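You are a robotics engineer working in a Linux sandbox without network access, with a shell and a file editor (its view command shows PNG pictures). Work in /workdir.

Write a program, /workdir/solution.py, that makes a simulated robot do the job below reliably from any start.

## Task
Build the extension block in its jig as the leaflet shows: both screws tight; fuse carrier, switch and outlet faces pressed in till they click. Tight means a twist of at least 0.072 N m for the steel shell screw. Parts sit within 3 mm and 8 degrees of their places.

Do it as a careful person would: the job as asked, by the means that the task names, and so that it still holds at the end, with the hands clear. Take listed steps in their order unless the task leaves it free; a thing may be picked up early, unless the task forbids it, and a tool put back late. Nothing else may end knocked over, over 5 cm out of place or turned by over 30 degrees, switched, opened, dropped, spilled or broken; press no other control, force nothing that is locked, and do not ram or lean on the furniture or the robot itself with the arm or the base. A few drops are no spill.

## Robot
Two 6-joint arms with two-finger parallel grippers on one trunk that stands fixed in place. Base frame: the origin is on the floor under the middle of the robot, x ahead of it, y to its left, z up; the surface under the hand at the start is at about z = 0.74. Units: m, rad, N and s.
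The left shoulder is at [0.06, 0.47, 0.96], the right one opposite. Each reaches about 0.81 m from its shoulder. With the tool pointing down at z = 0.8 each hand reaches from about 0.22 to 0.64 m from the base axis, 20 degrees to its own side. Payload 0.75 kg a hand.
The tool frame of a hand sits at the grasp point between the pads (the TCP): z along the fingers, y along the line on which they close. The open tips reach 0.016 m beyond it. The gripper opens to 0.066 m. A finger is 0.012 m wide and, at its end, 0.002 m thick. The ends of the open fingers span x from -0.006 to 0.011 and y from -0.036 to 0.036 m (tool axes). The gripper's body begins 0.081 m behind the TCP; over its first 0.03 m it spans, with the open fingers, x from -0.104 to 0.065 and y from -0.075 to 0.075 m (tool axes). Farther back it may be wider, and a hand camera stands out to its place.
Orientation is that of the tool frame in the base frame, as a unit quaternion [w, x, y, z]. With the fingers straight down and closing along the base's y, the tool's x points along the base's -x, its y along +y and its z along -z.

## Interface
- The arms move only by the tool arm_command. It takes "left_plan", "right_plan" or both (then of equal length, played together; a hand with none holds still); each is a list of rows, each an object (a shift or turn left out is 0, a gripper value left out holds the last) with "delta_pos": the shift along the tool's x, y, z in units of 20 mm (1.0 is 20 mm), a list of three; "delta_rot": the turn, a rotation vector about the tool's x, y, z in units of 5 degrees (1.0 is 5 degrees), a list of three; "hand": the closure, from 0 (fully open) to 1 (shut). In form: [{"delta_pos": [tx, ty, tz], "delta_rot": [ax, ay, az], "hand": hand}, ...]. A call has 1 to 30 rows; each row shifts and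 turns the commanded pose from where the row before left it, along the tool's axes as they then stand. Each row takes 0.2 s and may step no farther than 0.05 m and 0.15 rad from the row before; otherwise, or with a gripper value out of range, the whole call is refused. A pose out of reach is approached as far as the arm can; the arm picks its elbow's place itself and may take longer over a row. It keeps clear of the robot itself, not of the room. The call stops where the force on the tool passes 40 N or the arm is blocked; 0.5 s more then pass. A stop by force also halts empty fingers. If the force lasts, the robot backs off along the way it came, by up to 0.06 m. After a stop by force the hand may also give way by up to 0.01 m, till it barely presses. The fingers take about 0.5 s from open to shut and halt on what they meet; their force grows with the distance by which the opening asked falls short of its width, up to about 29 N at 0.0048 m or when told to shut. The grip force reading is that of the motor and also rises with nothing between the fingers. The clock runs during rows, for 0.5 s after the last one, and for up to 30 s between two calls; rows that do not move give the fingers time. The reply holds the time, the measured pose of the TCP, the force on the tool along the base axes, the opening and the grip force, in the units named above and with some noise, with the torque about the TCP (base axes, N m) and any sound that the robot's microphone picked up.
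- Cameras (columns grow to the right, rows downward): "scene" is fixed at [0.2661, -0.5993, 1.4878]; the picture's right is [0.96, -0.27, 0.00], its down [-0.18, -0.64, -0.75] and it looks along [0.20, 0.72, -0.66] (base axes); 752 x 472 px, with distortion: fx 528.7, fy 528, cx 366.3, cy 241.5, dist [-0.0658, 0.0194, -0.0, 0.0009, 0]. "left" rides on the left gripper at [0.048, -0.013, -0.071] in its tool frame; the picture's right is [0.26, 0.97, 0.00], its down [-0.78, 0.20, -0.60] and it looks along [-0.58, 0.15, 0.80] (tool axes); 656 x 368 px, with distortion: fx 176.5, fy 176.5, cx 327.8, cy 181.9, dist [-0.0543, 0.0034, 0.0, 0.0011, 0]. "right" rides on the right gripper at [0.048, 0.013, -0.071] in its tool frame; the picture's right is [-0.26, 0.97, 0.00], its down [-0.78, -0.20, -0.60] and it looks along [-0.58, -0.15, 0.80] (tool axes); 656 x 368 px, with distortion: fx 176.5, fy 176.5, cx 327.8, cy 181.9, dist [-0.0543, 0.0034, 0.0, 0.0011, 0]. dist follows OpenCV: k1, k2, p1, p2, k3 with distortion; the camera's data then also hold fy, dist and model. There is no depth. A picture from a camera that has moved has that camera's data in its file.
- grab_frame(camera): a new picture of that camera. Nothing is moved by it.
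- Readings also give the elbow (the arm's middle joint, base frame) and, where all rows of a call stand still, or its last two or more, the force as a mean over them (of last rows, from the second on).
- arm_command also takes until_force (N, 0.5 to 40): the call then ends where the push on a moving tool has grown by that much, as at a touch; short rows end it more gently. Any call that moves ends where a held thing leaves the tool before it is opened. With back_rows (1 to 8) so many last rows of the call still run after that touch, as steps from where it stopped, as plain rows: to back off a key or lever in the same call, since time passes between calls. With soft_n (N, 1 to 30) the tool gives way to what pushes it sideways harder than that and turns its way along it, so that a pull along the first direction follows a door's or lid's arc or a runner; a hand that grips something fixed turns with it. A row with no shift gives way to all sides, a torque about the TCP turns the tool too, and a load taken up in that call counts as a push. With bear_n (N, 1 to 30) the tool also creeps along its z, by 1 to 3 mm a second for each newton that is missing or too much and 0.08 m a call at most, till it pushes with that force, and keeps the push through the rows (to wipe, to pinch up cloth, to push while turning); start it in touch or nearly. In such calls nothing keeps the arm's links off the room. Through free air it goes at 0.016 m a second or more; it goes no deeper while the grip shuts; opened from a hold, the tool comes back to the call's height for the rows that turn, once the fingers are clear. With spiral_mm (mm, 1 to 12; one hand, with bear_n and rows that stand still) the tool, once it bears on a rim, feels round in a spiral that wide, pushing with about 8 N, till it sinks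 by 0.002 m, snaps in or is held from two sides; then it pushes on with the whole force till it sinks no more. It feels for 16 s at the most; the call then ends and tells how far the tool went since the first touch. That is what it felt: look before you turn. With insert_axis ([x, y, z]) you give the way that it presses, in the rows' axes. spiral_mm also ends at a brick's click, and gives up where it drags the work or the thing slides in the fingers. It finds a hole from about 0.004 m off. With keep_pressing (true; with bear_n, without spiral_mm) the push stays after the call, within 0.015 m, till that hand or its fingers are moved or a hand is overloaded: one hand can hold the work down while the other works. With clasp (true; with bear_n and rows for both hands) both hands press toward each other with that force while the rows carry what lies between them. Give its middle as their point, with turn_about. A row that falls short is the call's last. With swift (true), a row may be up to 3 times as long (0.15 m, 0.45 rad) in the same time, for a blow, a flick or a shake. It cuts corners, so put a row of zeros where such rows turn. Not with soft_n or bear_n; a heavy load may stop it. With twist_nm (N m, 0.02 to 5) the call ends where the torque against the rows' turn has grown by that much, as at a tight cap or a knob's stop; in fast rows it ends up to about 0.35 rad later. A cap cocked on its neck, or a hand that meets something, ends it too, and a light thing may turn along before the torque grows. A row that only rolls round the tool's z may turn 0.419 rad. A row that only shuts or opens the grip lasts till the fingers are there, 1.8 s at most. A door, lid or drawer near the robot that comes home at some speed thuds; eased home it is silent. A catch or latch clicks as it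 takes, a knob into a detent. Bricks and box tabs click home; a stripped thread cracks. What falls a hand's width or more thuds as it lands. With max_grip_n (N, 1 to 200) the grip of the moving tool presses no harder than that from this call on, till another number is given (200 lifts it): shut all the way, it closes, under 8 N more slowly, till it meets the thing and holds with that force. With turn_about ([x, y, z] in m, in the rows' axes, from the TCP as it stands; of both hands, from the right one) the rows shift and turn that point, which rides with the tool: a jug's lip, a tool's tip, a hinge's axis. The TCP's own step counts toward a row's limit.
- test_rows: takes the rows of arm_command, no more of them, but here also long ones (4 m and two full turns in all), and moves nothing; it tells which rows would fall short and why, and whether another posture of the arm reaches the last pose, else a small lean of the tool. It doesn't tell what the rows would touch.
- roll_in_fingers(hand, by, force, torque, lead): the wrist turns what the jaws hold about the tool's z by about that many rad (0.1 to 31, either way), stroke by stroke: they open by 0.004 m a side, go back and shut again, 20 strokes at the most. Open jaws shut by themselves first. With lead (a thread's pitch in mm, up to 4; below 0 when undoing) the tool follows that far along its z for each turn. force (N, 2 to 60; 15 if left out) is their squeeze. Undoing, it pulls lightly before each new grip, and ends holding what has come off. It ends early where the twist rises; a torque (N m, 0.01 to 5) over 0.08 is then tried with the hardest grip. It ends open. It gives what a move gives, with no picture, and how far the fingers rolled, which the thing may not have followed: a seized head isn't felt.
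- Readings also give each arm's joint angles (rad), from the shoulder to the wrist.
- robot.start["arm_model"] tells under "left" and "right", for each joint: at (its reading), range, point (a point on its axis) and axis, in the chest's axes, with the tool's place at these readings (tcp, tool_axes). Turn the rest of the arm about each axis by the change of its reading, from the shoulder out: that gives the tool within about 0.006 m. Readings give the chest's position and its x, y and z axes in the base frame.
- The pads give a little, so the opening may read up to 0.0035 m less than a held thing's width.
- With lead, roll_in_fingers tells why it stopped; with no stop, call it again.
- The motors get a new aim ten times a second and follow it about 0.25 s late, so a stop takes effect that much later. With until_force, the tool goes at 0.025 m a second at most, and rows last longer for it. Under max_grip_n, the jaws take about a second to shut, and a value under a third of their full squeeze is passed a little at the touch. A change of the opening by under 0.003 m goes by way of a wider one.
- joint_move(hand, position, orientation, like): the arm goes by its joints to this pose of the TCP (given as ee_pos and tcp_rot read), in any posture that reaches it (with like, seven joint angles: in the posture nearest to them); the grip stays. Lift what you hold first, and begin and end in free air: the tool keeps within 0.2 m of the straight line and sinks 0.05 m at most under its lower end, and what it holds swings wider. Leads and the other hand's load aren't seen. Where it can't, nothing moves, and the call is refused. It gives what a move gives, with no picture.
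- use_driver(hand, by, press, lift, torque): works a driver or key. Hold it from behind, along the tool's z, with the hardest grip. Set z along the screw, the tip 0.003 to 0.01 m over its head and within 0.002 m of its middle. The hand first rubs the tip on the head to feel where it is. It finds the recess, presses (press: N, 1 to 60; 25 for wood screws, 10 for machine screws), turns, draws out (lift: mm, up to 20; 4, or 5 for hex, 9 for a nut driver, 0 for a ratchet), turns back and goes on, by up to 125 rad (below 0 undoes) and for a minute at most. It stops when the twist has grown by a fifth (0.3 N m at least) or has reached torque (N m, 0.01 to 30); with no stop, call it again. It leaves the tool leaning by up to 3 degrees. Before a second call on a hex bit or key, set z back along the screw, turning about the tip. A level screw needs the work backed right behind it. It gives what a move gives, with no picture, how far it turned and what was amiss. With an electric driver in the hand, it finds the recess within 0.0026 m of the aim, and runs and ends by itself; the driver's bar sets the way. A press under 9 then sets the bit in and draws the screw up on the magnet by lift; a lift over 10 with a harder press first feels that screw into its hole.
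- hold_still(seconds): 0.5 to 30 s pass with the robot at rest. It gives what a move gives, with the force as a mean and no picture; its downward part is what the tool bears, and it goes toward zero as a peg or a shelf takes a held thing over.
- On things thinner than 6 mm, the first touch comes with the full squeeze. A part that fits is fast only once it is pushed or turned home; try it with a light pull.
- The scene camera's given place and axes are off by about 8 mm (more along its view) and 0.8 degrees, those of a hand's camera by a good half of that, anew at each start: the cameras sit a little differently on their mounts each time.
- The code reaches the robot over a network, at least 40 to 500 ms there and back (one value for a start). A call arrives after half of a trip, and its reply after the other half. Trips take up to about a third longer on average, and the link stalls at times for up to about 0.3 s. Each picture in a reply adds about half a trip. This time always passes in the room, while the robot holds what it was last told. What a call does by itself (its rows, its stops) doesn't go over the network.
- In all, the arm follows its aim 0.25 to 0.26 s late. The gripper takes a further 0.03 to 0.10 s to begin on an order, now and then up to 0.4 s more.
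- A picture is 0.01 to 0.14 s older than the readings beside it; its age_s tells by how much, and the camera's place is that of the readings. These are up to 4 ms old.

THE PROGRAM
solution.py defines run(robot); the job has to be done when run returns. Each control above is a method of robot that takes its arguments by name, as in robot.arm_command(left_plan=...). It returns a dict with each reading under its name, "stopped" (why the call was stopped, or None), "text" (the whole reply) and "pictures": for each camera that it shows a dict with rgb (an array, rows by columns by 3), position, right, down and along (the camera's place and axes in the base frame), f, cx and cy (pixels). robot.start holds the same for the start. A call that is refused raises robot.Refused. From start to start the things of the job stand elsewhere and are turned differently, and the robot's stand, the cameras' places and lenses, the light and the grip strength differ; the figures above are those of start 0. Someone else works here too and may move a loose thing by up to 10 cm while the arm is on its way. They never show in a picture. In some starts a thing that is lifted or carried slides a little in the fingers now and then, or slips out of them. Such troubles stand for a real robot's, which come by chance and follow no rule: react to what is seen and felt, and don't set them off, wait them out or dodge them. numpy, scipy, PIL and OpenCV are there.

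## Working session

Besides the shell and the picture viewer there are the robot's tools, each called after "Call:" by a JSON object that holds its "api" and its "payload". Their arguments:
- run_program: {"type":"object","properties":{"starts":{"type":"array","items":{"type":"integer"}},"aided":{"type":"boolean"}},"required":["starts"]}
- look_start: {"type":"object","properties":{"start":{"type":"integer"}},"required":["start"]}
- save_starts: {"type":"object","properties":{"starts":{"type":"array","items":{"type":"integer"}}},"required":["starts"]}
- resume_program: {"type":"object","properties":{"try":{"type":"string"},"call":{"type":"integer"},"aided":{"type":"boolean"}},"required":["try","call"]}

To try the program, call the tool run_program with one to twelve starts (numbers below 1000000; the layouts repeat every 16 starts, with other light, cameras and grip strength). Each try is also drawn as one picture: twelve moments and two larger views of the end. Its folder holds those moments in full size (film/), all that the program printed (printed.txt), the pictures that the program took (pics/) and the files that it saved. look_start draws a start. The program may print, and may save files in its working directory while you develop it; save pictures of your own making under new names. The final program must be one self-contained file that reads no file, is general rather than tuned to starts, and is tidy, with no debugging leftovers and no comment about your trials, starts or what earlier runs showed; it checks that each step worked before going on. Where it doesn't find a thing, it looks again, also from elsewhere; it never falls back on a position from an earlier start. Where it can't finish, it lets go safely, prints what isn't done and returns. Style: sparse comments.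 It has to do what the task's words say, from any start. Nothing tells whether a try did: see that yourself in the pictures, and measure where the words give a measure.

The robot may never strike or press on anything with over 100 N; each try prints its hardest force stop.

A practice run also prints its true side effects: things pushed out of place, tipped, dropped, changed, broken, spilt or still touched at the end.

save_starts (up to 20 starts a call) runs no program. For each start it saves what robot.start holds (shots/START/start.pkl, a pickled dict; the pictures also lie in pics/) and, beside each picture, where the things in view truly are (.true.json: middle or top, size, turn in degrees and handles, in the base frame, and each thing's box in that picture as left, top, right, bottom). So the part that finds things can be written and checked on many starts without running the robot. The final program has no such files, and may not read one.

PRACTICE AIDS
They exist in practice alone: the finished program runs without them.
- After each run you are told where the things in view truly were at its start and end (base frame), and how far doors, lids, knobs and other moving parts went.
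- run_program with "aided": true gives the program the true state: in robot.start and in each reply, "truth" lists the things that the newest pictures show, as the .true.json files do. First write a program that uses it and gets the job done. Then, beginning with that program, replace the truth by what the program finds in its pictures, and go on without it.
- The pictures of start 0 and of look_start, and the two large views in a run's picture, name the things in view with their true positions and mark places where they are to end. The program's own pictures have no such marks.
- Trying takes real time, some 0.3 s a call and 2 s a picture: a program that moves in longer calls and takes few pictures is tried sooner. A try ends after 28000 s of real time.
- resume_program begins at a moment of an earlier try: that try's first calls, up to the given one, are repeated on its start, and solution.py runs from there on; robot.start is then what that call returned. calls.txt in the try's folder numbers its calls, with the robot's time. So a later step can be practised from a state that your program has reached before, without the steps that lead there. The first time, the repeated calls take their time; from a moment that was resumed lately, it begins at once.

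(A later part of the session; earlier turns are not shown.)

```bash
cd /workdir/runs; for s in 17 20 22 23 24 28 29 31; do echo "=== $s"; grep -E "TROUBLE|SKIPPED|CHECKPOINT (stock|near|screw|tight|upper|contact)|TIGHT|END|pop|thud|crack|Traceback" 021_start$s/log.txt | cut -c1-150; done
```

```text
=== 17
[58 171s c37] CHECKPOINT stock
[248 506s c44] CHECKPOINT near
[285 565s c46] CHECKPOINT contact strip
[323 627s c46] CHECKPOINT contact strip
[452 824s c51] CHECKPOINT upper shell
[510 924s c54] TROUBLE the screw is not in its seat
[592 1106s c71] TROUBLE the screw is not held as it should be
[646 1223s c80] TROUBLE the screw is not held as it should be
[653 1232s c80] SKIPPED fit screw Skip() 
[657 1236s c80] TROUBLE the screw is not where it was
[702 1316s c84] TROUBLE the arm was stopped on its way
[766 1445s c95] TROUBLE the screw is not where it was
[855 1652s c112] SKIPPED fit screw Skip() 
[855 1652s c112] SKIPPED tighten screw StopIteration() Traceback (most recent call last):
[855 1652s c112] SKIPPED tighten screw StopIteration() Traceback (most recent call last):
[882 1694s c112]    >> arm_command  heard: pop
[1146 2141s c128] END 4 [ 1.  -0.5  0.   0.   0.   0.6]
=== 20
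[35 75s c29] CHECKPOINT stock
[173 337s c36] CHECKPOINT near
[216 404s c37] CHECKPOINT contact strip
[257 469s c38] CHECKPOINT contact strip
[396 696s c42] CHECKPOINT upper shell
[463 817s c43] TROUBLE the screw does not go in
[517 906s c44] CHECKPOINT screw
[547 950s c45] CHECKPOINT screw
[674 1271s c47] TIGHT 0.07 0.01 true [-100.    1.   24.] yaw 229 tilt 0 z [14, 34]
[686 1297s c47] CHECKPOINT tight
[784 1493s c48] TIGHT 0.1 0.1 true [79. -0. 24.] yaw 201 tilt 0 z [14, 34]
[785 1495s c48] CHECKPOINT tight
[875 1640s c50]    >> arm_command  heard: pop
[1069 1938s c54] END 0 [-0.2  0.9  0.   0.   0.  -8.2]
=== 22
[48 130s c33] CHECKPOINT stock
[272 545s c43] TROUBLE the board could not be taken hold of
[285 567s c43] TROUBLE the board could not be taken hold of
[297 587s c44] TROUBLE the board could not be taken hold of
[310 610s c44] TROUBLE the board could not be taken hold of
[323 632s c45] TROUBLE the board could not be taken hold of
[324 634s c45] Traceback (most recent call last):
[325 637s c45] END 13 [0. 0. 0. 0. 0. 0.]
=== 23
[43 143s c33] CHECKPOINT stock
[211 492s c41] CHECKPOINT near
[244 554s c43] CHECKPOINT contact strip
[280 624s c43] CHECKPOINT contact strip
[419 880s c48] CHECKPOINT upper shell
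[449 936s c49] CHECKPOINT screw
[481 993s c49] CHECKPOINT screw
[597 1332s c51] TIGHT 0.07 0.05 true [-100.    1.   24.] yaw 228 tilt 0 z [14, 34]
[610 1363s c51] CHECKPOINT tight
[709 1592s c52] TIGHT 0.09 0.04 true [79. -0. 24.] yaw 90 tilt 0 z [14, 34]
[710 1594s c52] CHECKPOINT tight
[815 1782s c54]    >> arm_command  heard: pop
[968 2044s c57] END 0 [  0.9  -2.2   0.    0.    0.  -13.8]
=== 24
[53 153s c37] CHECKPOINT stock
[97 245s c39] TROUBLE the arm was stopped on its way
[241 515s c47] CHECKPOINT near
[304 619s c48] CHECKPOINT contact strip
[342 686s c49] CHECKPOINT contact strip
[475 929s c53] CHECKPOINT upper shell
[517 996s c54] CHECKPOINT screw
[557 1064s c55] CHECKPOINT screw
[639 1293s c56]    >> arm_command  heard: pop
[676 1389s c57] TIGHT 0.08 0.12 true [-100.   -1.   24.] yaw 63 tilt 0 z [14, 34]
[687 1415s c57] CHECKPOINT tight
[804 1648s c58] TIGHT 0.09 0.11 true [79.  0. 24.] yaw 110 tilt 0 z [14, 34]
[805 1650s c58] CHECKPOINT tight
[1030 2052s c64] END 0 [-0.1  0.5  0.   0.   0.  -5.6]
=== 28
[125 379s c92] CHECKPOINT stock
[370 834s c108] CHECKPOINT near
[403 891s c109] CHECKPOINT contact strip
[437 953s c110] CHECKPOINT contact strip
[559 1162s c114] TROUBLE the cord sleeve is not where it was
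[675 1378s c121]    >> arm_command  heard: pop
[684 1390s c121] CHECKPOINT upper shell
[737 1463s c122] CHECKPOINT screw
[771 1517s c123] CHECKPOINT screw
[888 1840s c124] TIGHT 0.09 0.12 true [-100.   -0.   24.] yaw 70 tilt 0 z [14, 34]
[903 1874s c125] CHECKPOINT tight
[1009 2102s c126] TIGHT 0.14 0.04 true [79.  0. 24.] yaw 262 tilt 0 z [14, 34]
[1010 2104s c126] CHECKPOINT tight
[1168 2386s c130] END 0 [-0.9  0.4  0.   0.   0.  -4.3]
=== 29
[49 159s c31] CHECKPOINT stock
[234 539s c38] CHECKPOINT near
[271 612s c39] CHECKPOINT contact strip
[314 695s c40] CHECKPOINT contact strip
[466 989s c45] CHECKPOINT upper shell
[541 1149s c48] TROUBLE the screw is not in its seat
[655 1408s c63] TROUBLE the screw is not in its seat
[667 1441s c64] SKIPPED fit screw Skip() 
[667 1441s c68] TROUBLE no way to grip the screw
[680 1477s c71] TROUBLE no way to grip the screw
[693 1515s c78] TROUBLE no way to grip the screw
[712 1568s c85] TROUBLE no way to grip the screw
[722 1594s c86] TROUBLE the screw is not where it was
[739 1634s c88] TROUBLE the screw is not held as it should be
[754 1666s c92] TROUBLE no way to grip the screw
[760 1683s c98] TROUBLE no way to grip the screw
[766 1701s c99] SKIPPED fit screw Trouble('the screw could not be put in') 
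[766 1701s c99] SKIPPED tighten screw StopIteration() Traceback (most recent call last):
[766 1701s c99] SKIPPED tighten screw StopIteration() Traceback (most recent call last):
[791 1747s c99]    >> arm_command  heard: pop
[999 2173s c111] END 4 [ 0.4 -0.4  0.   0.   0.  -4.2]
=== 31
[41 122s c33] CHECKPOINT stock
[280 557s c44] CHECKPOINT near
[323 632s c45] CHECKPOINT contact strip
[363 703s c46] CHECKPOINT contact strip
[478 912s c49]    >> arm_command  heard: pop
[487 926s c50] CHECKPOINT upper shell
[544 1012s c51] CHECKPOINT screw
[576 1069s c52] CHECKPOINT screw
[692 1396s c53] TIGHT 0.05 0.08 true [-100.    1.   24.] yaw 96 tilt 0 z [14, 34]
[703 1422s c53] CHECKPOINT tight
[804 1644s c54] TIGHT 0.1 0.01 true [79. -0. 24.] yaw -32 tilt 0 z [14, 34]
[805 1646s c54] CHECKPOINT tight
[833 1694s c55]    >> arm_command  heard: pop
[1038 2036s c59] END 0 [ -0.4   2.2   0.    0.    0.  -10.2]
```

```bash
cd /workdir/runs; awk -F'[][ ]' '$2>=452 && $2<=530' 021_start17/log.txt | cut -c1-190
```

```text
[452 824s c51]    look 0.73 256 [ 0.5  0.4 -0.   6.1 -8.8  0.9]
[452 824s c51] DONE upper shell true [ 0. -0. 23.] yaw 0 tilt 0 z [16, 30] 0.99 0.72 0.22 [-0.   0.  -0.1 -1.2  1.1 -0.4]
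[452 824s c51] SEATED upper shell true [ 0. -0. 23.] yaw 0 tilt 0 z [16, 30] True
[452 824s c51] CHECKPOINT upper shell
[452 824s c51] plan screw 0.6
[452 824s c51] pick screw left cost 0.6 0.32 tilt 15.0 q [-1.09   1.053  0.787  0.015  1.04  -0.055]
[456 830s c51]    look 0.61 313 [ 0.1  2.7  1.4 -5.6  2.5 -0. ]
[456 830s c51]   refit screw 0.98 0.41 0.57 [-0.6 -1.4 -0.1  0.1 -1.1 -6.1] err [ 0.  0. -0.] tilt 0/0 yaw -60/-30.0
[458 832s c51]    lower [ 0.2 -1.7  1.7]
[459 834s c51]    lower [ 0.5  1.  -1. ]
[460 835s c51]    lower [-0.1  1.8 -0.5]
[461 836s c51]   at [ -0.2  -2.4  -0.3 -10.9   3.4  -1.6]
[462 838s c51]   width 7.7 [  0.4  -3.5  -0.1 -13.8   3.1   2.6]
[467 845s c51]    look 0.62 106 [0.8 2.4 0.2 3.3 1.9 2.2]
[467 845s c51] CHECKPOINT carried
[469 849s c51]    peck [-5.0, -0.0, 11.0, 0.0] -> [-5.7, 0.4, 9.3, 0.1] miss [-0.5, 0.3, -0.7, 0.1] -657.41 true z 9 c [-5, 0, 9] t 5
[470 852s c51]    peck [-5.0, -0.0, 9.0, 0.0] -> [-5.4, 0.3, 6.8, 0.3] miss [-0.8, 0.6, -1.6, 0.3] -658.28 true z 7 c [-5, 0, 7] t 5
[471 854s c51]    peck [-5.0, -0.0, 2.0, 0.0] -> [-4.7, -1.6, 0.8, -0.2] miss [-0.5, -0.5, -1.6, 0.1] -657.99 true z 0 c [-5, -2, 1] t 5
[472 857s c51]    peck [-5.0, -0.0, 2.0, 0.0] -> [-4.6, -0.2, 0.7, -0.2] miss [-0.2, -0.6, -1.6, 0.0] -658.44 true z 1 c [-5, -1, 1] t 5
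[475 859s c51]    felt [-0.8 -0.1 -0.2]
[475 859s c51]    landed [-3.7, 0.5, -0.4, -0.0] true z 0 c [-4, 0, 0] t 4
[476 859s c51]    look 0.66 103 [-0.7  0.6 -0.8 -7.4 -4.  -0.7]
[476 859s c51]   seats [0.2 0. ] at [-4.1, -0.0, -0.0, -0.1] true z 0 c [-4, 0, 0] t 4
[477 862s c51]    peck [0.1, 0.9, -4.0, -0.0] -> [0.8, 2.9, -0.1, 0.2] miss [0.3, 0.8, -1.6, 0.2] -655.66 true z -1 c [1, 3, 0] t 6
[478 865s c51]    peck [0.1, 0.9, -4.0, -0.0] -> [0.8, 2.5, -0.3, 0.1] miss [0.9, 1.9, -1.6, 0.3] -656.23 true z -1 c [0, 2, 0] t 8
[479 868s c51]    peck [0.0, 0.8, -4.0, 0.1] -> [0.1, -0.5, -0.3, 0.1] miss [0.9, 0.9, -1.6, 0.2] -656.21 true z -1 c [-1, -1, 0] t 8
[480 870s c51]    peck [-0.0, 1.0, -4.0, 0.2] -> [-1.0, -1.2, -0.7, 0.1] miss [0.3, -0.6, -1.6, 0.2] -656.42 true z -1 c [-1, -1, 0] t 12
[481 873s c51]    peck [-0.0, 1.0, -4.0, 0.0] -> [1.0, 1.1, -0.9, 0.4] miss [1.0, -0.5, -1.6, 0.5] -658.66 true z -2 c [-1, 0, 0] t 21
[482 876s c51]    peck [-0.1, 1.0, -4.0, 0.0] -> [0.7, 0.3, -1.4, -0.2] miss [1.5, -1.0, -1.6, 0.3] -659.91 true z -2 c [-2, 0, 0] t 25
[483 876s c51]    sink 0 [1.4, 0.4, -2.2, 0.0] true z -2 c [-2, 0, -1] t 28
[484 878s c51]    sink 1 [-0.2, 1.1, -2.1, -0.5] true z -2 c [-2, 0, -1] t 29
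[485 881s c51]    sink 2 [1.5, -0.5, -2.6, -0.1] true z -2 c [-1, -1, -1] t 31
[486 883s c51]    sink 3 [1.8, 1.3, -2.9, -0.5] true z -3 c [-1, 1, -1] t 35
[487 885s c51]    sink 4 [0.6, -0.5, -4.6, -0.3] true z -3 c [-3, -1, -2] t 44
[488 886s c51]    sink 4 [2.2, -0.5, -6.1, -0.6] true z -4 c [-2, -1, -3] t 51
[489 887s c51]    sink 4 [4.0, -0.5, -8.0, -1.1] true z -4 c [-1, -1, -4] t 59
[490 888s c51]    sink 4 [5.0, -0.8, -10.3, -1.5] true z -4 c [0, -1, -5] t 67
[491 891s c51]    peck [-0.2, 1.1, -4.0, -0.0] -> [-0.7, 0.4, -6.1, -0.5] miss [1.2, -1.5, -1.6, -0.0] -659.58 true z 0 c [-6, 0, 0] t 68
[492 893s c51]    sink 0 [-1.3, -1.1, -12.2, -0.4] true z -6 c [-7, -2, -7] t 68
[492 893s c51] IN screw [-1.3, -1.1, -12.2, -0.4] true z -6 c [-7, -2, -7] t 68
[493 894s c52]    press 1 [-0.1, 0.2, -12.3, -0.3] true z -6 c [-6, 0, -7] t 68 False
[494 895s c52]    press 3 [-0.1, 0.2, -12.3, -0.3] true z -6 c [-6, 0, -7] t 69 False
[498 900s c52]    look 0.69 123 [-0.5 -0.4  0.8  6.  -0.4  3.1]
[498 900s c52] DONE screw true [-106.   -0.   33.] yaw 59 tilt 79 z [25, 40] 0.6 0.31 0.17 [-0.8  0.7 -0.8 -0.7  0.5  0.5]
[500 903s c52]    look 0.7 377 [-0.   2.7  0.3  1.4  2.7  4.9]
[502 908s c52]    look 0.76 494 [-0.   2.2  0.2 -0.9 -0.9 -1.1]
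[504 912s c52]    look 0.7 318 [ 0.7  2.  -0.1  2.9  1.3 -4.7]
[504 912s c53]   find screw (0.78, 0.33, 0.42) err [-0.  1. -1.] tilt 81/79 yaw -90/-31.0
[506 915s c53]    look 0.73 322 [0.5 1.4 0.8 4.  2.6 0.3]
[508 919s c53]    look 0.79 349 [-0.7  0.8  0.7  4.  -0.2  1.2]
[510 924s c53]    look 0.71 409 [ 0.2  3.  -0.2 -2.6  3.   4.1]
[510 924s c54]   find screw (1.08, 0.82, 0.18) err [ -0.  -1. -23.] tilt 180/79 yaw -165/-31.0
[510 924s c54] SEATED screw true [-106.   -0.   33.] yaw 59 tilt 79 z [25, 40] False
[510 924s c54] TROUBLE the screw is not in its seat
[512 929s c54]    look 0.72 503 [ 0.6  3.1 -0.2 -4.3  5.6  0.3]
[514 932s c54]    look 0.7 415 [-0.2  3.6 -0.6 -7.3  2.   1.4]
[516 936s c55]    look 0.62 405 [-0.8  1.7 -0.3 -6.8 -2.1 -2.3]
[516 936s c55]   find screw (0.55, 0.19, 0.3) err [-3.  1. -2.] tilt 82/79 yaw -86/-31.0
[518 940s c56]    look 0.76 466 [ 0.4  3.1  0.2 -3.4  1.6 -3.2]
[520 943s c56]    look 0.68 360 [-0.2  2.8 -0.4 -4.6  1.9  0.1]
[523 953s c56]    look 0.7 286 [ 1.1  1.4  0.5  1.3  2.1 -0.8]
[523 953s c57]   find screw (0.61, 0.21, 0.33) err [-2.  3. -8.] tilt 0/79 yaw 144/-31.0
[525 958s c57]    look 0.76 430 [ 0.1  1.3  0.3  1.5  1.4 -0.5]
[527 963s c57]    look 0.69 504 [ 0.9  3.  -0.7 -5.  -2.6 -2.8]
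[529 965s c57]    look 0.71 476 [ 0.9  2.8 -0.6 -4.8  3.3  0.1]
```

```bash
cd /workdir/runs; awk -F'[][ ]' '$2>=466 && $2<=545' 021_start29/log.txt | cut -c1-170 | grep -v -E "lower|jig "
```

```text
[466 989s c45]    look 0.78 224 [ 0.   0.4 -0.5  6.1 -1.5  2.7]
[466 989s c45] DONE upper shell true [ 1.  1. 23.] yaw 0 tilt 0 z [16, 30] 1.11 0.77 0.31 [ 0.   0.1 -0.1 -2.  -5.  -0.6]
[466 989s c45] SEATED upper shell true [ 1.  1. 23.] yaw 0 tilt 0 z [16, 30] True
[466 989s c45] CHECKPOINT upper shell
[466 989s c45] plan screw 0.0
[466 989s c45] pick screw left cost 0.0 0.0 tilt 0.0 q [-0.625  0.389  2.07   0.     0.683 -2.215]
[471 1004s c45]    look 0.8 132 [-0.4  1.4 -0.5 -1.9 -0.4 -0.7]
[471 1004s c45]   refit screw 0.96 0.36 0.61 [-0.9  0.5 -0.   0.   0.6 -4.4] err [ 3. -0. -0.] tilt 0/0 yaw -90/106.0
[476 1012s c45]   at [-0.5  0.7  0.9  2.1 -1.1 -0.7]
[477 1014s c45]   width 8.0 [-1.5  1.2  1.7  2.2 -1.1  2.1]
[482 1022s c45]    look 0.78 254 [-1.4  0.8  0.5 -1.  -4.   2.1]
[482 1022s c45] CHECKPOINT carried
[483 1025s c45]    peck [5.0, -0.0, 11.0, 0.0] -> [3.4, 0.7, 8.1, -0.3] miss [-1.2, 0.5, -1.2, -0.2] -732.49 true z 8 c [2, 1, 8] t 2
[484 1028s c45]    peck [5.0, -0.0, 9.0, 0.0] -> [4.4, -1.6, 7.1, 0.0] miss [-1.7, -0.6, -1.9, -0.2] -733.52 true z 7 c [3, -2, 7] t 2
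[485 1031s c45]    peck [5.0, -0.0, 2.0, 0.0] -> [4.9, 0.5, 0.2, 0.2] miss [-1.8, -0.2, -1.9, -0.0] -733.37 true z 0 c [3, 1, 0] t 2
[488 1034s c45]    felt [-0.1  0.2 -0.1]
[488 1034s c45]    landed [6.4, 2.3, 0.1, 0.2] true z 0 c [4, 2, 0] t 2
[489 1034s c45]    look 0.81 238 [ 0.   0.3 -0.1 -0.7 -0.1  0.2]
[489 1034s c45]   seats [ 0.2 -0. ] at [6.2, 2.4, 0.0, 0.2] true z 0 c [5, 2, 0] t 3
[490 1038s c45]    peck [1.2, 0.4, -4.0, 0.0] -> [4.0, 1.6, -1.1, -0.2] miss [0.2, 0.6, -1.9, -0.2] -737.08 true z -1 c [1, 1, -1] t 13
[491 1041s c45]    peck [1.2, 0.4, -4.0, 0.0] -> [2.4, -1.3, -4.6, -0.4] miss [1.0, -0.6, -1.9, -0.4] -738.71 true z -5 c [0, 0, -4] t 14
[492 1043s c45]    sink 0 [4.1, -1.2, -5.1, -0.2] true z -6 c [2, 0, -4] t 19
[493 1045s c45]    sink 1 [3.5, -0.8, -5.0, -0.4] true z -5 c [1, 1, -4] t 19
[494 1048s c45]    sink 2 [5.0, -1.8, -5.6, -0.4] true z -6 c [2, 1, -5] t 22
[495 1050s c45]    sink 3 [5.1, -0.6, -5.6, -0.4] true z -6 c [2, 2, -4] t 23
[496 1053s c45]    sink 4 [4.5, -1.2, -5.6, -0.2] true z -6 c [2, 1, -4] t 22
[497 1055s c45]    sink 5 [4.8, -2.1, -5.7, -0.5] true z -6 c [2, 1, -4] t 22
[498 1057s c45]    sink 6 [4.8, -0.4, -5.9, -0.2] true z -6 c [2, 2, -4] t 24
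[499 1060s c45]    sink 7 [4.7, -2.0, -5.6, -0.5] true z -6 c [2, 1, -4] t 22
[500 1062s c45]    sink 8 [6.1, -1.1, -6.4, -0.7] true z -6 c [3, 2, -5] t 25
[501 1064s c45]    sink 9 [2.9, -1.7, -9.6, -0.2] true z -10 c [1, 1, -8] t 13
[502 1067s c45]    peck [1.2, 0.4, -4.0, 0.0] -> [1.7, 1.5, -1.1, -0.1] miss [1.4, 0.2, -1.9, -0.6] -739.68 true z -1 c [0, 4, 0] t 12
[503 1070s c45]    peck [1.2, 0.3, -4.0, -0.2] -> [-0.2, -2.8, -1.7, -0.1] miss [0.4, -2.0, -1.9, -0.4] -739.12 true z -1 c [-2, -1, 0] t 18
[504 1072s c45]    sink 0 [1.9, -2.8, -2.4, 0.1] true z -2 c [-1, -2, 0] t 25
[505 1074s c45]    sink 1 [1.7, -0.2, -3.2, -0.1] true z -2 c [-2, 1, -1] t 30
[506 1076s c46]    sink 2 [2.0, -3.3, -5.1, -0.2] true z -3 c [-3, -2, -2] t 40
[507 1078s c46]    sink 2 [5.4, -1.9, -8.7, -0.1] true z -4 c [-1, -1, -3] t 57
[508 1081s c46]    peck [5.0, -0.0, 11.0, 0.0] -> [5.0, -1.9, 6.9, -0.6] miss [-0.0, -1.4, -1.6, -0.4] -739.53 true z 12 c [-1, -1, 12] t 58
[509 1084s c46]    peck [5.0, -0.0, 9.0, 0.0] -> [5.2, 1.0, 6.6, -0.3] miss [0.1, -0.7, -2.6, -0.6] -738.75 true z 12 c [-1, 2, 12] t 58
[510 1086s c46]    peck [5.0, -0.0, 2.0, 0.0] -> [4.4, -1.0, -1.0, 0.1] miss [-0.3, -1.4, -2.6, -0.6] -738.46 true z 4 c [-2, 1, 4] t 56
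[520 1098s c46]    felt [-1.  -2.3 -1.5 -1.7 -1.  -1.6 -1.4 -2.7  0.  -0.1]
[520 1098s c46]    landed [6.1, 0.6, -14.3, 0.1] true z -4 c [-1, 2, -7] t 80
[521 1098s c46]    look 0.73 208 [ 1.2 -1.7 -0.3 -1.8  7.4  0.5]
[521 1098s c46] IN screw [7.9, 1.5, -14.6, 0.1] true z -4 c [-1, 2, -7] t 80
[522 1100s c46]    press 1 [9.1, 2.4, -15.9, 0.2] true z -1 c [-1, 3, -6] t 90 False
[523 1102s c46]    press 3 [9.1, 2.6, -15.9, -0.2] true z -1 c [0, 3, -6] t 90 False
[527 1107s c46]    look 0.7 276 [ 0.7  0.7 -0.7  4.1  4.  -4.1]
[527 1107s c46] DONE screw true [-100.    1.   33.] yaw 258 tilt 81 z [26, 41] 0.67 0.35 0.21 [ 0.3  0.1  0.  -0.9 -0.5 -0.2]
[529 1112s c46]    look 0.64 362 [ 1.   0.3 -0.2  1.2  4.6 -2.1]
[531 1118s c46]    look 0.71 376 [ 0.7  0.8 -0.6 -1.1  9.1 -0.2]
[534 1130s c46]    look 0.64 427 [ 0.4  1.4 -0.9 -1.5  6.6 -0.6]
[534 1130s c47]   find screw (0.69, 0.27, 0.39) err [ 6.  8. -6.] tilt 82/81 yaw -168/169.0
[537 1140s c47]    look 0.71 259 [ 0.7  1.  -0.7 -0.7  5.7  3.2]
[539 1144s c47]    look 0.67 248 [ 1.   1.5 -0.4 -0.7  8.1 -0.8]
[541 1149s c47]    look 0.63 257 [-0.6  0.1  0.1  3.   1.1 -1. ]
[541 1149s c48]   find screw (0.72, 0.34, 0.31) err [  5.   7. -23.] tilt 0/81 yaw 15/169.0
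[541 1149s c48] SEATED screw true [-100.    1.   33.] yaw 258 tilt 81 z [26, 41] False
[541 1149s c48] TROUBLE the screw is not in its seat
[543 1154s c48]    look 0.71 483 [ 0.3  0.9  0.  -4.  -2.5 -9.6]
[545 1158s c48]    look 0.59 432 [-0.7  1.1  0.1 -3.1  2.5 -6.9]
```

```bash
cd /workdir/runs; for s in 20 23 24 28 31; do echo "=== $s"; awk '/CHECKPOINT upper shell/{f=1} /straddle/{f=0} f' 021_start$s/log.txt | grep -E "pick|width|seats|-4.0, |sink|IN |TROUBLE|SEATED" | sed -E 's/^\[([0-9]+) [^]]*\]/\1/; s/miss \[[^]]*\] -?[0-9.]+//' | cut -c1-130; done
```

```text
=== 20
396 pick screw left cost 0.0 0.0 tilt 0.04 q [-1.198  0.888  1.098 -0.     1.155  1.954]
407   width 7.3 [  1.6  -0.4   0.6  -4.7 -12.6  -9.2]
421   seats [-0.  -0.4] at [5.4, 1.5, -0.0, 0.1] true z 0 c [5, 2, 0] t 3
422    peck [-0.1, -0.1, -4.0, 0.0] -> [-0.1, -0.4, -0.0, 0.0]  true z -1 c [0, 0, 0] t 4
423    peck [-0.2, 0.2, -4.0, 0.0] -> [0.2, -0.6, -0.2, -0.3]  true z -1 c [0, 0, 0] t 7
424    peck [-0.2, 0.3, -4.0, -0.1] -> [0.2, 1.2, -0.2, -0.1]  true z -1 c [-1, 1, 0] t 8
425    peck [-0.4, 0.2, -4.0, -0.1] -> [-0.5, 0.0, -0.1, -0.1]  true z -1 c [-2, -1, 0] t 9
426    peck [1.7, 0.6, -4.0, -0.0] -> [0.3, 0.8, -0.4, 0.0]  true z -1 c [-1, 0, 0] t 10
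427    peck [1.7, 0.6, -4.0, -0.0] -> [2.3, -0.1, -0.9, -0.1]  true z -1 c [1, -1, 0] t 10
428    peck [1.7, 0.6, -4.0, 0.1] -> [1.4, 0.2, -0.8, 0.2]  true z -1 c [0, 0, 0] t 11
429    peck [1.8, 0.9, -4.0, 0.0] -> [2.1, 1.1, -0.4, -0.0]  true z -1 c [1, 1, 0] t 11
430    peck [0.6, 0.3, -4.0, 0.0] -> [0.5, 0.8, -0.5, -0.0]  true z -1 c [-1, 0, 0] t 11
431    peck [-0.9, 0.1, -4.0, 0.1] -> [-1.1, 0.9, -0.4, 0.2]  true z -1 c [-3, 0, 0] t 11
440   seats [ 0.5 -0. ] at [4.6, 0.2, -0.0, -0.2] true z -4 c [3, 0, -3] t 11
441    peck [2.1, 0.8, -4.0, -0.0] -> [3.3, 2.2, 3.1, 0.2]  true z -1 c [2, 1, 0] t 14
454    sink 0 [3.0, 0.6, -7.8, 0.4] true z -12 c [2, 0, -11] t 15
455    sink 1 [2.5, 1.4, -7.5, 0.2] true z -12 c [1, 1, -11] t 14
456    sink 2 [2.6, 0.4, -7.7, 0.2] true z -12 c [2, 0, -11] t 14
457    sink 3 [2.9, 1.7, -7.5, 0.2] true z -12 c [2, 2, -11] t 14
458    sink 4 [2.0, 1.2, -7.7, 0.3] true z -12 c [1, 1, -11] t 12
459    sink 5 [2.8, 0.1, -7.0, 0.2] true z -12 c [2, 0, -11] t 12
460    sink 6 [2.0, 1.8, -6.9, 0.2] true z -11 c [1, 1, -10] t 12
461    sink 7 [2.7, 0.1, -7.1, 0.1] true z -12 c [1, 0, -11] t 12
462    sink 8 [2.8, 1.0, -7.1, 0.1] true z -12 c [2, 1, -10] t 12
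463    sink 9 [1.9, 1.2, -6.9, 0.3] true z -11 c [1, 1, -10] t 12
463 TROUBLE the screw does not go in
479 pick screw right cost 1.8 0.56 tilt 30.05 q [ 0.576  0.668  1.651  0.413  1.217 -2.512]
491   width 7.6 [ -1.3  -0.5  -0.5  -8.6   2.  -10.3]
507   seats [ 1.1 -0.7] at [3.9, -1.2, 0.0, -0.2] true z 0 c [2, -1, 0] t 3
508    peck [1.1, -0.7, -4.0, 0.0] -> [-1.7, 0.9, -0.4, -0.1]  true z 0 c [-4, 2, 0] t 2
509    peck [1.1, -0.7, -4.0, -0.0] -> [2.8, -2.0, -5.4, 0.2]  true z -6 c [0, -1, -5] t 2
510    sink 0 [1.8, -1.3, -7.9, 0.3] true z -8 c [0, -1, -8] t 2
511    sink 0 [2.1, -1.1, -11.2, 0.2] true z -11 c [0, -1, -11] t 0
511 IN screw [2.1, -1.1, -11.2, 0.2] true z -11 c [0, -1, -11] t 0
517 SEATED screw true [-100.   -1.   29.] yaw 257 tilt 0 z [19, 39] True
517 pick screw right cost 0.0 0.0 tilt 0.0 q [1.069 0.816 1.243 0.    1.082 2.109]
527   width 7.7 [-0.1 -1.4 -1.3 -4.7  1.6 -1.9]
539   seats [0.1 0.7] at [4.9, 2.6, -0.0, 0.1] true z 0 c [6, 2, 0] t 1
540    peck [0.8, 0.9, -4.0, -0.0] -> [-0.3, 0.4, -5.3, 0.1]  true z -6 c [1, 0, -6] t 1
541    sink 0 [-1.0, 0.4, -11.2, 0.1] true z -11 c [0, 0, -11] t 0
541 IN screw [-1.0, 0.4, -11.2, 0.1] true z -11 c [0, 0, -11] t 0
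547 SEATED screw true [79. -0. 29.] yaw 225 tilt 0 z [19, 39] True
=== 23
419 pick screw right cost 1.77 0.54 tilt 29.98 q [ 0.618  0.686  1.611  0.462  1.195 -2.411]
429   width 8.0 [-0.2  0.3 -0.5  4.9  5.2 -3.8]
441   seats [-0.5 -0.2] at [-1.9, -3.5, 0.0, -0.2] true z 0 c [0, -2, 0] t 1
442    peck [-0.6, -0.0, -4.0, 0.0] -> [-2.0, -0.9, -7.2, 0.2]  true z -7 c [0, 0, -7] t 1
443    sink 0 [-1.9, -0.5, -11.1, 0.2] true z -11 c [0, 0, -11] t 0
443 IN screw [-1.9, -0.5, -11.1, 0.2] true z -11 c [0, 0, -11] t 0
449 SEATED screw true [-100.   -0.   29.] yaw 252 tilt 0 z [19, 39] True
449 pick screw right cost 0.0 0.0 tilt 0.0 q [0.57  0.579 1.707 0.    0.855 2.138]
459   width 8.0 [ 0.3 -0.5 -0.2 -4.8 -1.1 -9.9]
472   seats [0.4 0.9] at [4.3, 3.8, -0.0, 0.3] true z 0 c [3, 4, 0] t 2
473    peck [1.0, 1.1, -4.0, -0.0] -> [0.3, 0.8, -4.0, 0.1]  true z -4 c [-1, 1, -4] t 1
474    sink 0 [0.3, 0.4, -7.3, 0.1] true z -7 c [-1, 1, -7] t 1
475    sink 0 [-0.3, -0.4, -11.3, -0.2] true z -11 c [0, 0, -11] t 0
475 IN screw [-0.3, -0.4, -11.3, -0.2] true z -11 c [0, 0, -11] t 0
481 SEATED screw true [79. -0. 29.] yaw 108 tilt 0 z [19, 39] True
=== 24
475 pick screw right cost 3.3 1.07 tilt 37.47 q [ 0.312  0.694  1.657  0.847  0.944 -2.074]
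490   width 7.6 [ 1.3  0.4  2.1  2.5 -6.7  7.9]
509    sink 0 [-0.8, -1.0, -8.1, 0.2] true z -3 c [2, 0, -3] t 1
510    sink 1 [-2.3, 0.6, -8.5, 0.4] true z -4 c [0, 1, -4] t 1
511    sink 2 [-5.0, -1.1, -14.8, 0.1] true z -10 c [0, 0, -10] t 0
511 IN screw [-5.0, -1.1, -14.8, 0.1] true z -10 c [0, 0, -10] t 0
513    press 3 [-4.0, -0.1, -16.1, 0.2] true z -11 c [1, 0, -11] t 0 False
517 SEATED screw true [-100.    1.   29.] yaw 90 tilt 0 z [19, 39] True
517 pick screw right cost 0.0 0.0 tilt 0.09 q [ 0.593  0.569  1.73  -0.001  0.842  1.454]
530   width 7.7 [ 1.2 -1.2 -0.2 -7.2 -6.3 -6.3]
542   seats [ 0.4 -0.2] at [4.5, 0.1, -0.0, 0.0] true z 0 c [3, -1, 0] t 2
543    peck [0.1, 0.3, -4.0, 0.0] -> [-0.3, -0.2, -3.2, -0.1]  true z -3 c [-2, 0, -3] t 2
544    sink 0 [-0.9, 0.2, -3.6, 0.1] true z -4 c [-2, 0, -3] t 2
545    sink 1 [-1.1, 1.2, -3.4, 0.1] true z -4 c [-2, 1, -3] t 3
546    sink 2 [-0.9, 0.3, -3.2, 0.1] true z -4 c [-2, 0, -3] t 3
547    sink 3 [-0.0, 2.5, -3.5, -0.3] true z -4 c [-1, 2, -3] t 3
548    sink 4 [-3.2, 2.4, 0.1, 0.3] true z 0 c [-4, 2, 0] t 3
549    sink 5 [1.8, -0.3, -3.6, -0.3] true z -4 c [1, -1, -3] t 4
550    sink 6 [0.3, 1.6, -6.9, -0.3] true z -7 c [-1, 1, -7] t 4
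551    sink 6 [1.5, 1.4, -11.2, -0.5] true z -11 c [0, 1, -11] t 0
551 IN screw [1.5, 1.4, -11.2, -0.5] true z -11 c [0, 1, -11] t 0
557 SEATED screw true [79.  1. 29.] yaw 145 tilt 0 z [19, 39] True
=== 28
708 pick screw left cost 0.65 0.37 tilt 15.0 q [-1.091  1.062  0.771  0.014  1.048 -0.051]
717   width 7.8 [-0.2 -0.7  0.   0.3  1.  -5.3]
729   seats [0.  0.6] at [2.1, 2.5, -0.0, -0.0] true z 0 c [2, 2, 0] t 2
730    peck [0.5, 0.6, -4.0, 0.0] -> [0.7, 0.5, -5.0, -0.3]  true z -5 c [0, 0, -5] t 2
731    sink 0 [0.4, 0.7, -10.1, -0.3] true z -10 c [0, 0, -10] t 2
731 IN screw [0.4, 0.7, -10.1, -0.3] true z -10 c [0, 0, -10] t 2
737 SEATED screw true [-100.   -0.   29.] yaw 91 tilt 0 z [19, 39] True
737 pick screw right cost 0.0 0.0 tilt 0.03 q [0.583 0.699 1.469 0.001 0.974 2.394]
748   width 7.6 [-1.3  0.3 -0.1 -0.8  7.1  3.4]
762   seats [-0.3  0.3] at [3.2, 5.6, -0.0, 0.4] true z 0 c [4, 7, 0] t 3
763    peck [0.2, 0.5, -4.0, -0.0] -> [-0.1, 0.0, -4.6, -0.1]  true z -5 c [0, 1, -5] t 4
764    sink 0 [-0.4, 0.2, -9.2, -0.1] true z -10 c [0, 1, -9] t 4
765    sink 0 [0.2, -0.6, -11.5, -0.2] true z -11 c [0, 0, -11] t 0
765 IN screw [0.2, -0.6, -11.5, -0.2] true z -11 c [0, 0, -11] t 0
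771 SEATED screw true [79. -0. 29.] yaw -81 tilt 0 z [19, 39] True
=== 31
511 pick screw left cost 3.27 1.62 tilt 37.52 q [-1.019  1.168  0.675 -0.012  0.644  0.02 ]
520   width 8.0 [ 0.9 -0.3  0.  -8.8 -2.9  5.4]
534   seats [ 0.3 -0.8] at [-0.8, 3.9, -0.0, 0.3] true z 0 c [-1, 6, 0] t 0
535    peck [0.7, -0.7, -4.0, -0.0] -> [2.4, 1.3, -0.1, 0.2]  true z 0 c [2, 3, 0] t 1
536    peck [0.7, -0.7, -4.0, 0.0] -> [-0.0, -0.8, -4.4, 0.2]  true z -4 c [0, 1, -4] t 1
537    sink 0 [-0.3, -0.9, -8.6, 0.2] true z -9 c [0, 1, -9] t 1
538    sink 0 [-0.7, -1.4, -11.0, -0.0] true z -11 c [0, 0, -11] t 0
538 IN screw [-0.7, -1.4, -11.0, -0.0] true z -11 c [0, 0, -11] t 0
544 SEATED screw true [-100.   -0.   29.] yaw 114 tilt 0 z [19, 39] True
544 pick screw right cost 0.0 0.0 tilt 0.0 q [0.639 0.701 1.463 0.    0.977 1.154]
555   width 8.1 [ 1.5 -0.   0.2  0.1 -6.9  0.3]
567   seats [-0.2 -0.2] at [5.2, 0.6, -0.0, 0.1] true z 0 c [5, 2, 0] t 3
568    peck [-0.6, 0.1, -4.0, 0.0] -> [0.3, -0.8, -5.4, -0.3]  true z -6 c [0, 1, -5] t 3
569    sink 0 [-0.4, -0.5, -9.5, -0.3] true z -9 c [0, 0, -9] t 1
570    sink 0 [-0.3, -0.4, -11.4, -0.7] true z -11 c [0, 0, -11] t 0
570 IN screw [-0.3, -0.4, -11.4, -0.7] true z -11 c [0, 0, -11] t 0
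576 SEATED screw true [79.  0. 29.] yaw -17 tilt 0 z [19, 39] True
```

```bash
cd /workdir; cat src/15_parts.py
```

```text
def along_x(points, z):
    return points[:, [2, 1, 0]] + [0, 0, z]


def ring(y, radius, z):
    points = lathe((radius, z), sides=10) + [0, y, 0]
    return list(zip(points, np.roll(points, 1, 0)))


class Kind:
    """A sort of part. Its frame has the origin under its middle and the jig's axes when it is in place.

    holds: (point, closing axis, width); the first is the one to assemble with.
    bites: how far the fingertips may reach past that point.
    depth: how far the part sinks into its seat; catch: how much of that is left when it meets its snap or thread.
    aside: a place next to its seat where it stands on the rim.
    sure: the worth of a fit to the pictures that leaves no doubt.
    patches: boxes on the part that are redder than the rest by contrast; they tell its top from its bottom.
    """

    def __init__(self, name, colours, shape, seats, holds, bites, depth, sure, aside, catch=0, twins=2, holes=(),
                 patches=(), contrast=1):
        self.name, self.colours, self.shape, self.seats = name, colours, shape, seats
        self.sure, self.patches, self.contrast = sure, patches, contrast
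        self.depth, self.catch, self.aside = depth * MM, catch * MM, np.r_[aside, 0, 0] * MM
        self.low, self.high = shape.corners.min(0), shape.corners.max(0)
        self.middle, self.size = (self.low + self.high) / 2, norm(self.high - self.low)
        self.long = self.size > .09
        self.skin = fill(*zip(self.low, self.high), .012)
        inner = RANDOM.uniform(self.low, self.high, (600, 3))
        self.inner = inner[shape.holds(inner)][:70] - self.middle
        margin = .003 + .02 * self.size
        self.outer = fill(*zip(self.low - margin, self.high + margin), margin + .1 * self.size) - self.middle
        self.outer = np.vstack([self.outer] + [np.array(hole) * MM - self.middle for hole in holes])
        self.twins = [at(yaw=2 * np.pi * k / twins) for k in range(twins)]
        self.grips = []
        for (point, axis, width), angle, flip, bite, twin in itertools.product(
                holds, np.arange(-180, 180, 7.5) * DEG, (0, np.pi), bites, self.twins[:max(1, twins // 2)]):
            R = rot(axis * angle) @ rot(np.cross(Y, axis) * np.pi / 2) @ downward(flip)
            self.grips.append(Record(T=twin @ pose(R, (point + R @ [-PAD_X, 0, bite - 16]) * MM),
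                                     width=width * MM, span=width * MM, cost=.12 * (bites[0] - bite),
                                     seating=axis is holds[0][1] and R[2, 2] < -.6))


STRIP = Kind('contact strip', ['brass'],
             Shape([box(0, 0, 96, 2.1, 0, 12.6)] + [box(x, 0, 8, 4, 11.6, 18.6) for x in (-34, 0, 34)]),
             [at(STRIP_X, y, FLOOR) for y in (STRIP_Y, -STRIP_Y)], [((0, 0, 14), Y, 4)], (6, 3, 0),
             depth=6.6, sure=1, aside=(2.5, 0))
SWITCH = Kind('switch', ['black', 'slate', 'red'],
              Shape([box(0, 0, 19.6, 25.6, .2, 27.6), box(0, 0, 14.8, 20.3, 27.6, 31.5)]),
              [at(SWITCH_X, 0, FLOOR)], [((0, 0, 19), Y, 26), ((0, 0, 19), X, 20), ((0, 0, 16), Z, 31)], (8, 5, 2, -1),
              depth=7, sure=1.18, aside=(2.6, 3), catch=4.4, patches=[box(0, 0, 16, 22, 28, 33)], contrast=.35)
FUSE = Kind('fuse carrier', ['blue'], Shape([box(0, 0, 11.7, 27.6, .2, 29.8)], marks=outline(0, 0, 2.4, 16.5, 29.8)),
            [at(FUSE_X, 0, FLOOR)], [((0, 0, 20), Y, 28), ((0, 0, 20), X, 12), ((0, 0, 15), Z, 30)], (9, 5, 2, -1),
            depth=7, sure=1.15, aside=(2.6, 3), catch=4.4,
            patches=[box(0, 0, 14, 19, 12, 14.4), box(0, 0, 3, 17, 29, 31)], contrast=.25)
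SLEEVE = Kind('cord sleeve', ['grey', 'slate'],
              Shape([box(0, 0, 13.8, 17.5, .2, 19.6), along_x(lathe((6.7, 7), (4.1, 24.1)), 11.7)]),
              [at(SLEEVE_X, 0, FLOOR)], [((0, 0, 13), Y, 18), ((8.5, 0, 11.7), X, 31)], (6, 3, 0, -2),
              depth=4.4, sure=.97, aside=(-3, 0), twins=1)
UPPER = Kind('upper shell', ['white'], Shape([slab(220, 56, 6, 0, 13.8)], UPPER_CUTS, step=2),
             [at(0, 0, RIM)], [((x, 0, 8), Y, 56) for x in (3, -22, 28)], (5, 2, 0),
             depth=5, sure=1.02, aside=(2.2, 2.4), twins=1,
             holes=[(x + a, b, 12) for x in FACE_X + (SWITCH_X,) for a in (-5, 0, 5) for b in (-8, -3, 3, 8)])
SCREW = Kind('screw', ['steel'], Shape([lathe((4.5, 16.2), (4.5, 19.4)), lathe((2.1, 0), (2.1, 16.2))], step=1),
             [at(x, 0, LID - 16) for x in SCREW_X], [((0, 0, 18), Y, 9)], (4, 2),
             depth=16, sure=.9, aside=(5, 0), catch=5, twins=12)
FACE = Kind('outlet face', ['pink'], Shape([slab(31, 38.8, 3, 6.8, 11.8), box(0, 0, 25, 33, 0, 6.8)],
                                           marks=ring(9.5, 2.4, 11.8) + ring(-9.5, 2.4, 11.8)),
            [at(x, 0, LID - 7) for x in FACE_X], [((0, 0, 9.5), Y, 39), ((0, 0, 9.5), X, 31)], (3, 1),
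            depth=7, sure=1.1, aside=(2, 3), catch=4)
KINDS = STRIP, SWITCH, FUSE, SLEEVE, UPPER, SCREW, FACE


class Part:
    """T is its pose; grip is the pose of the tool that holds it, in the part's frame; misses are where grips failed."""

    def __init__(self, kind, T):
        self.kind, self.seat, self.grip, self.misses = kind, None, None, []
        self.detours = self.replans = 0
        self.place(T)

    def place(self, T):
        self.T = T
        if self.kind is SCREW and abs(T[2, 2]) < .9:
            self.T = T @ at(yaw=np.arctan2(T[2, 1], T[2, 0]))

    @property
    def centre(self):
        return apply(self.T, self.kind.middle)

    def block(self):
        return around(self.T, self.kind.shape.corners / MM, 'part')

    def solids(self):
        return [apply(self.T, solid * MM) for solid in self.kind.shape.solids]
```

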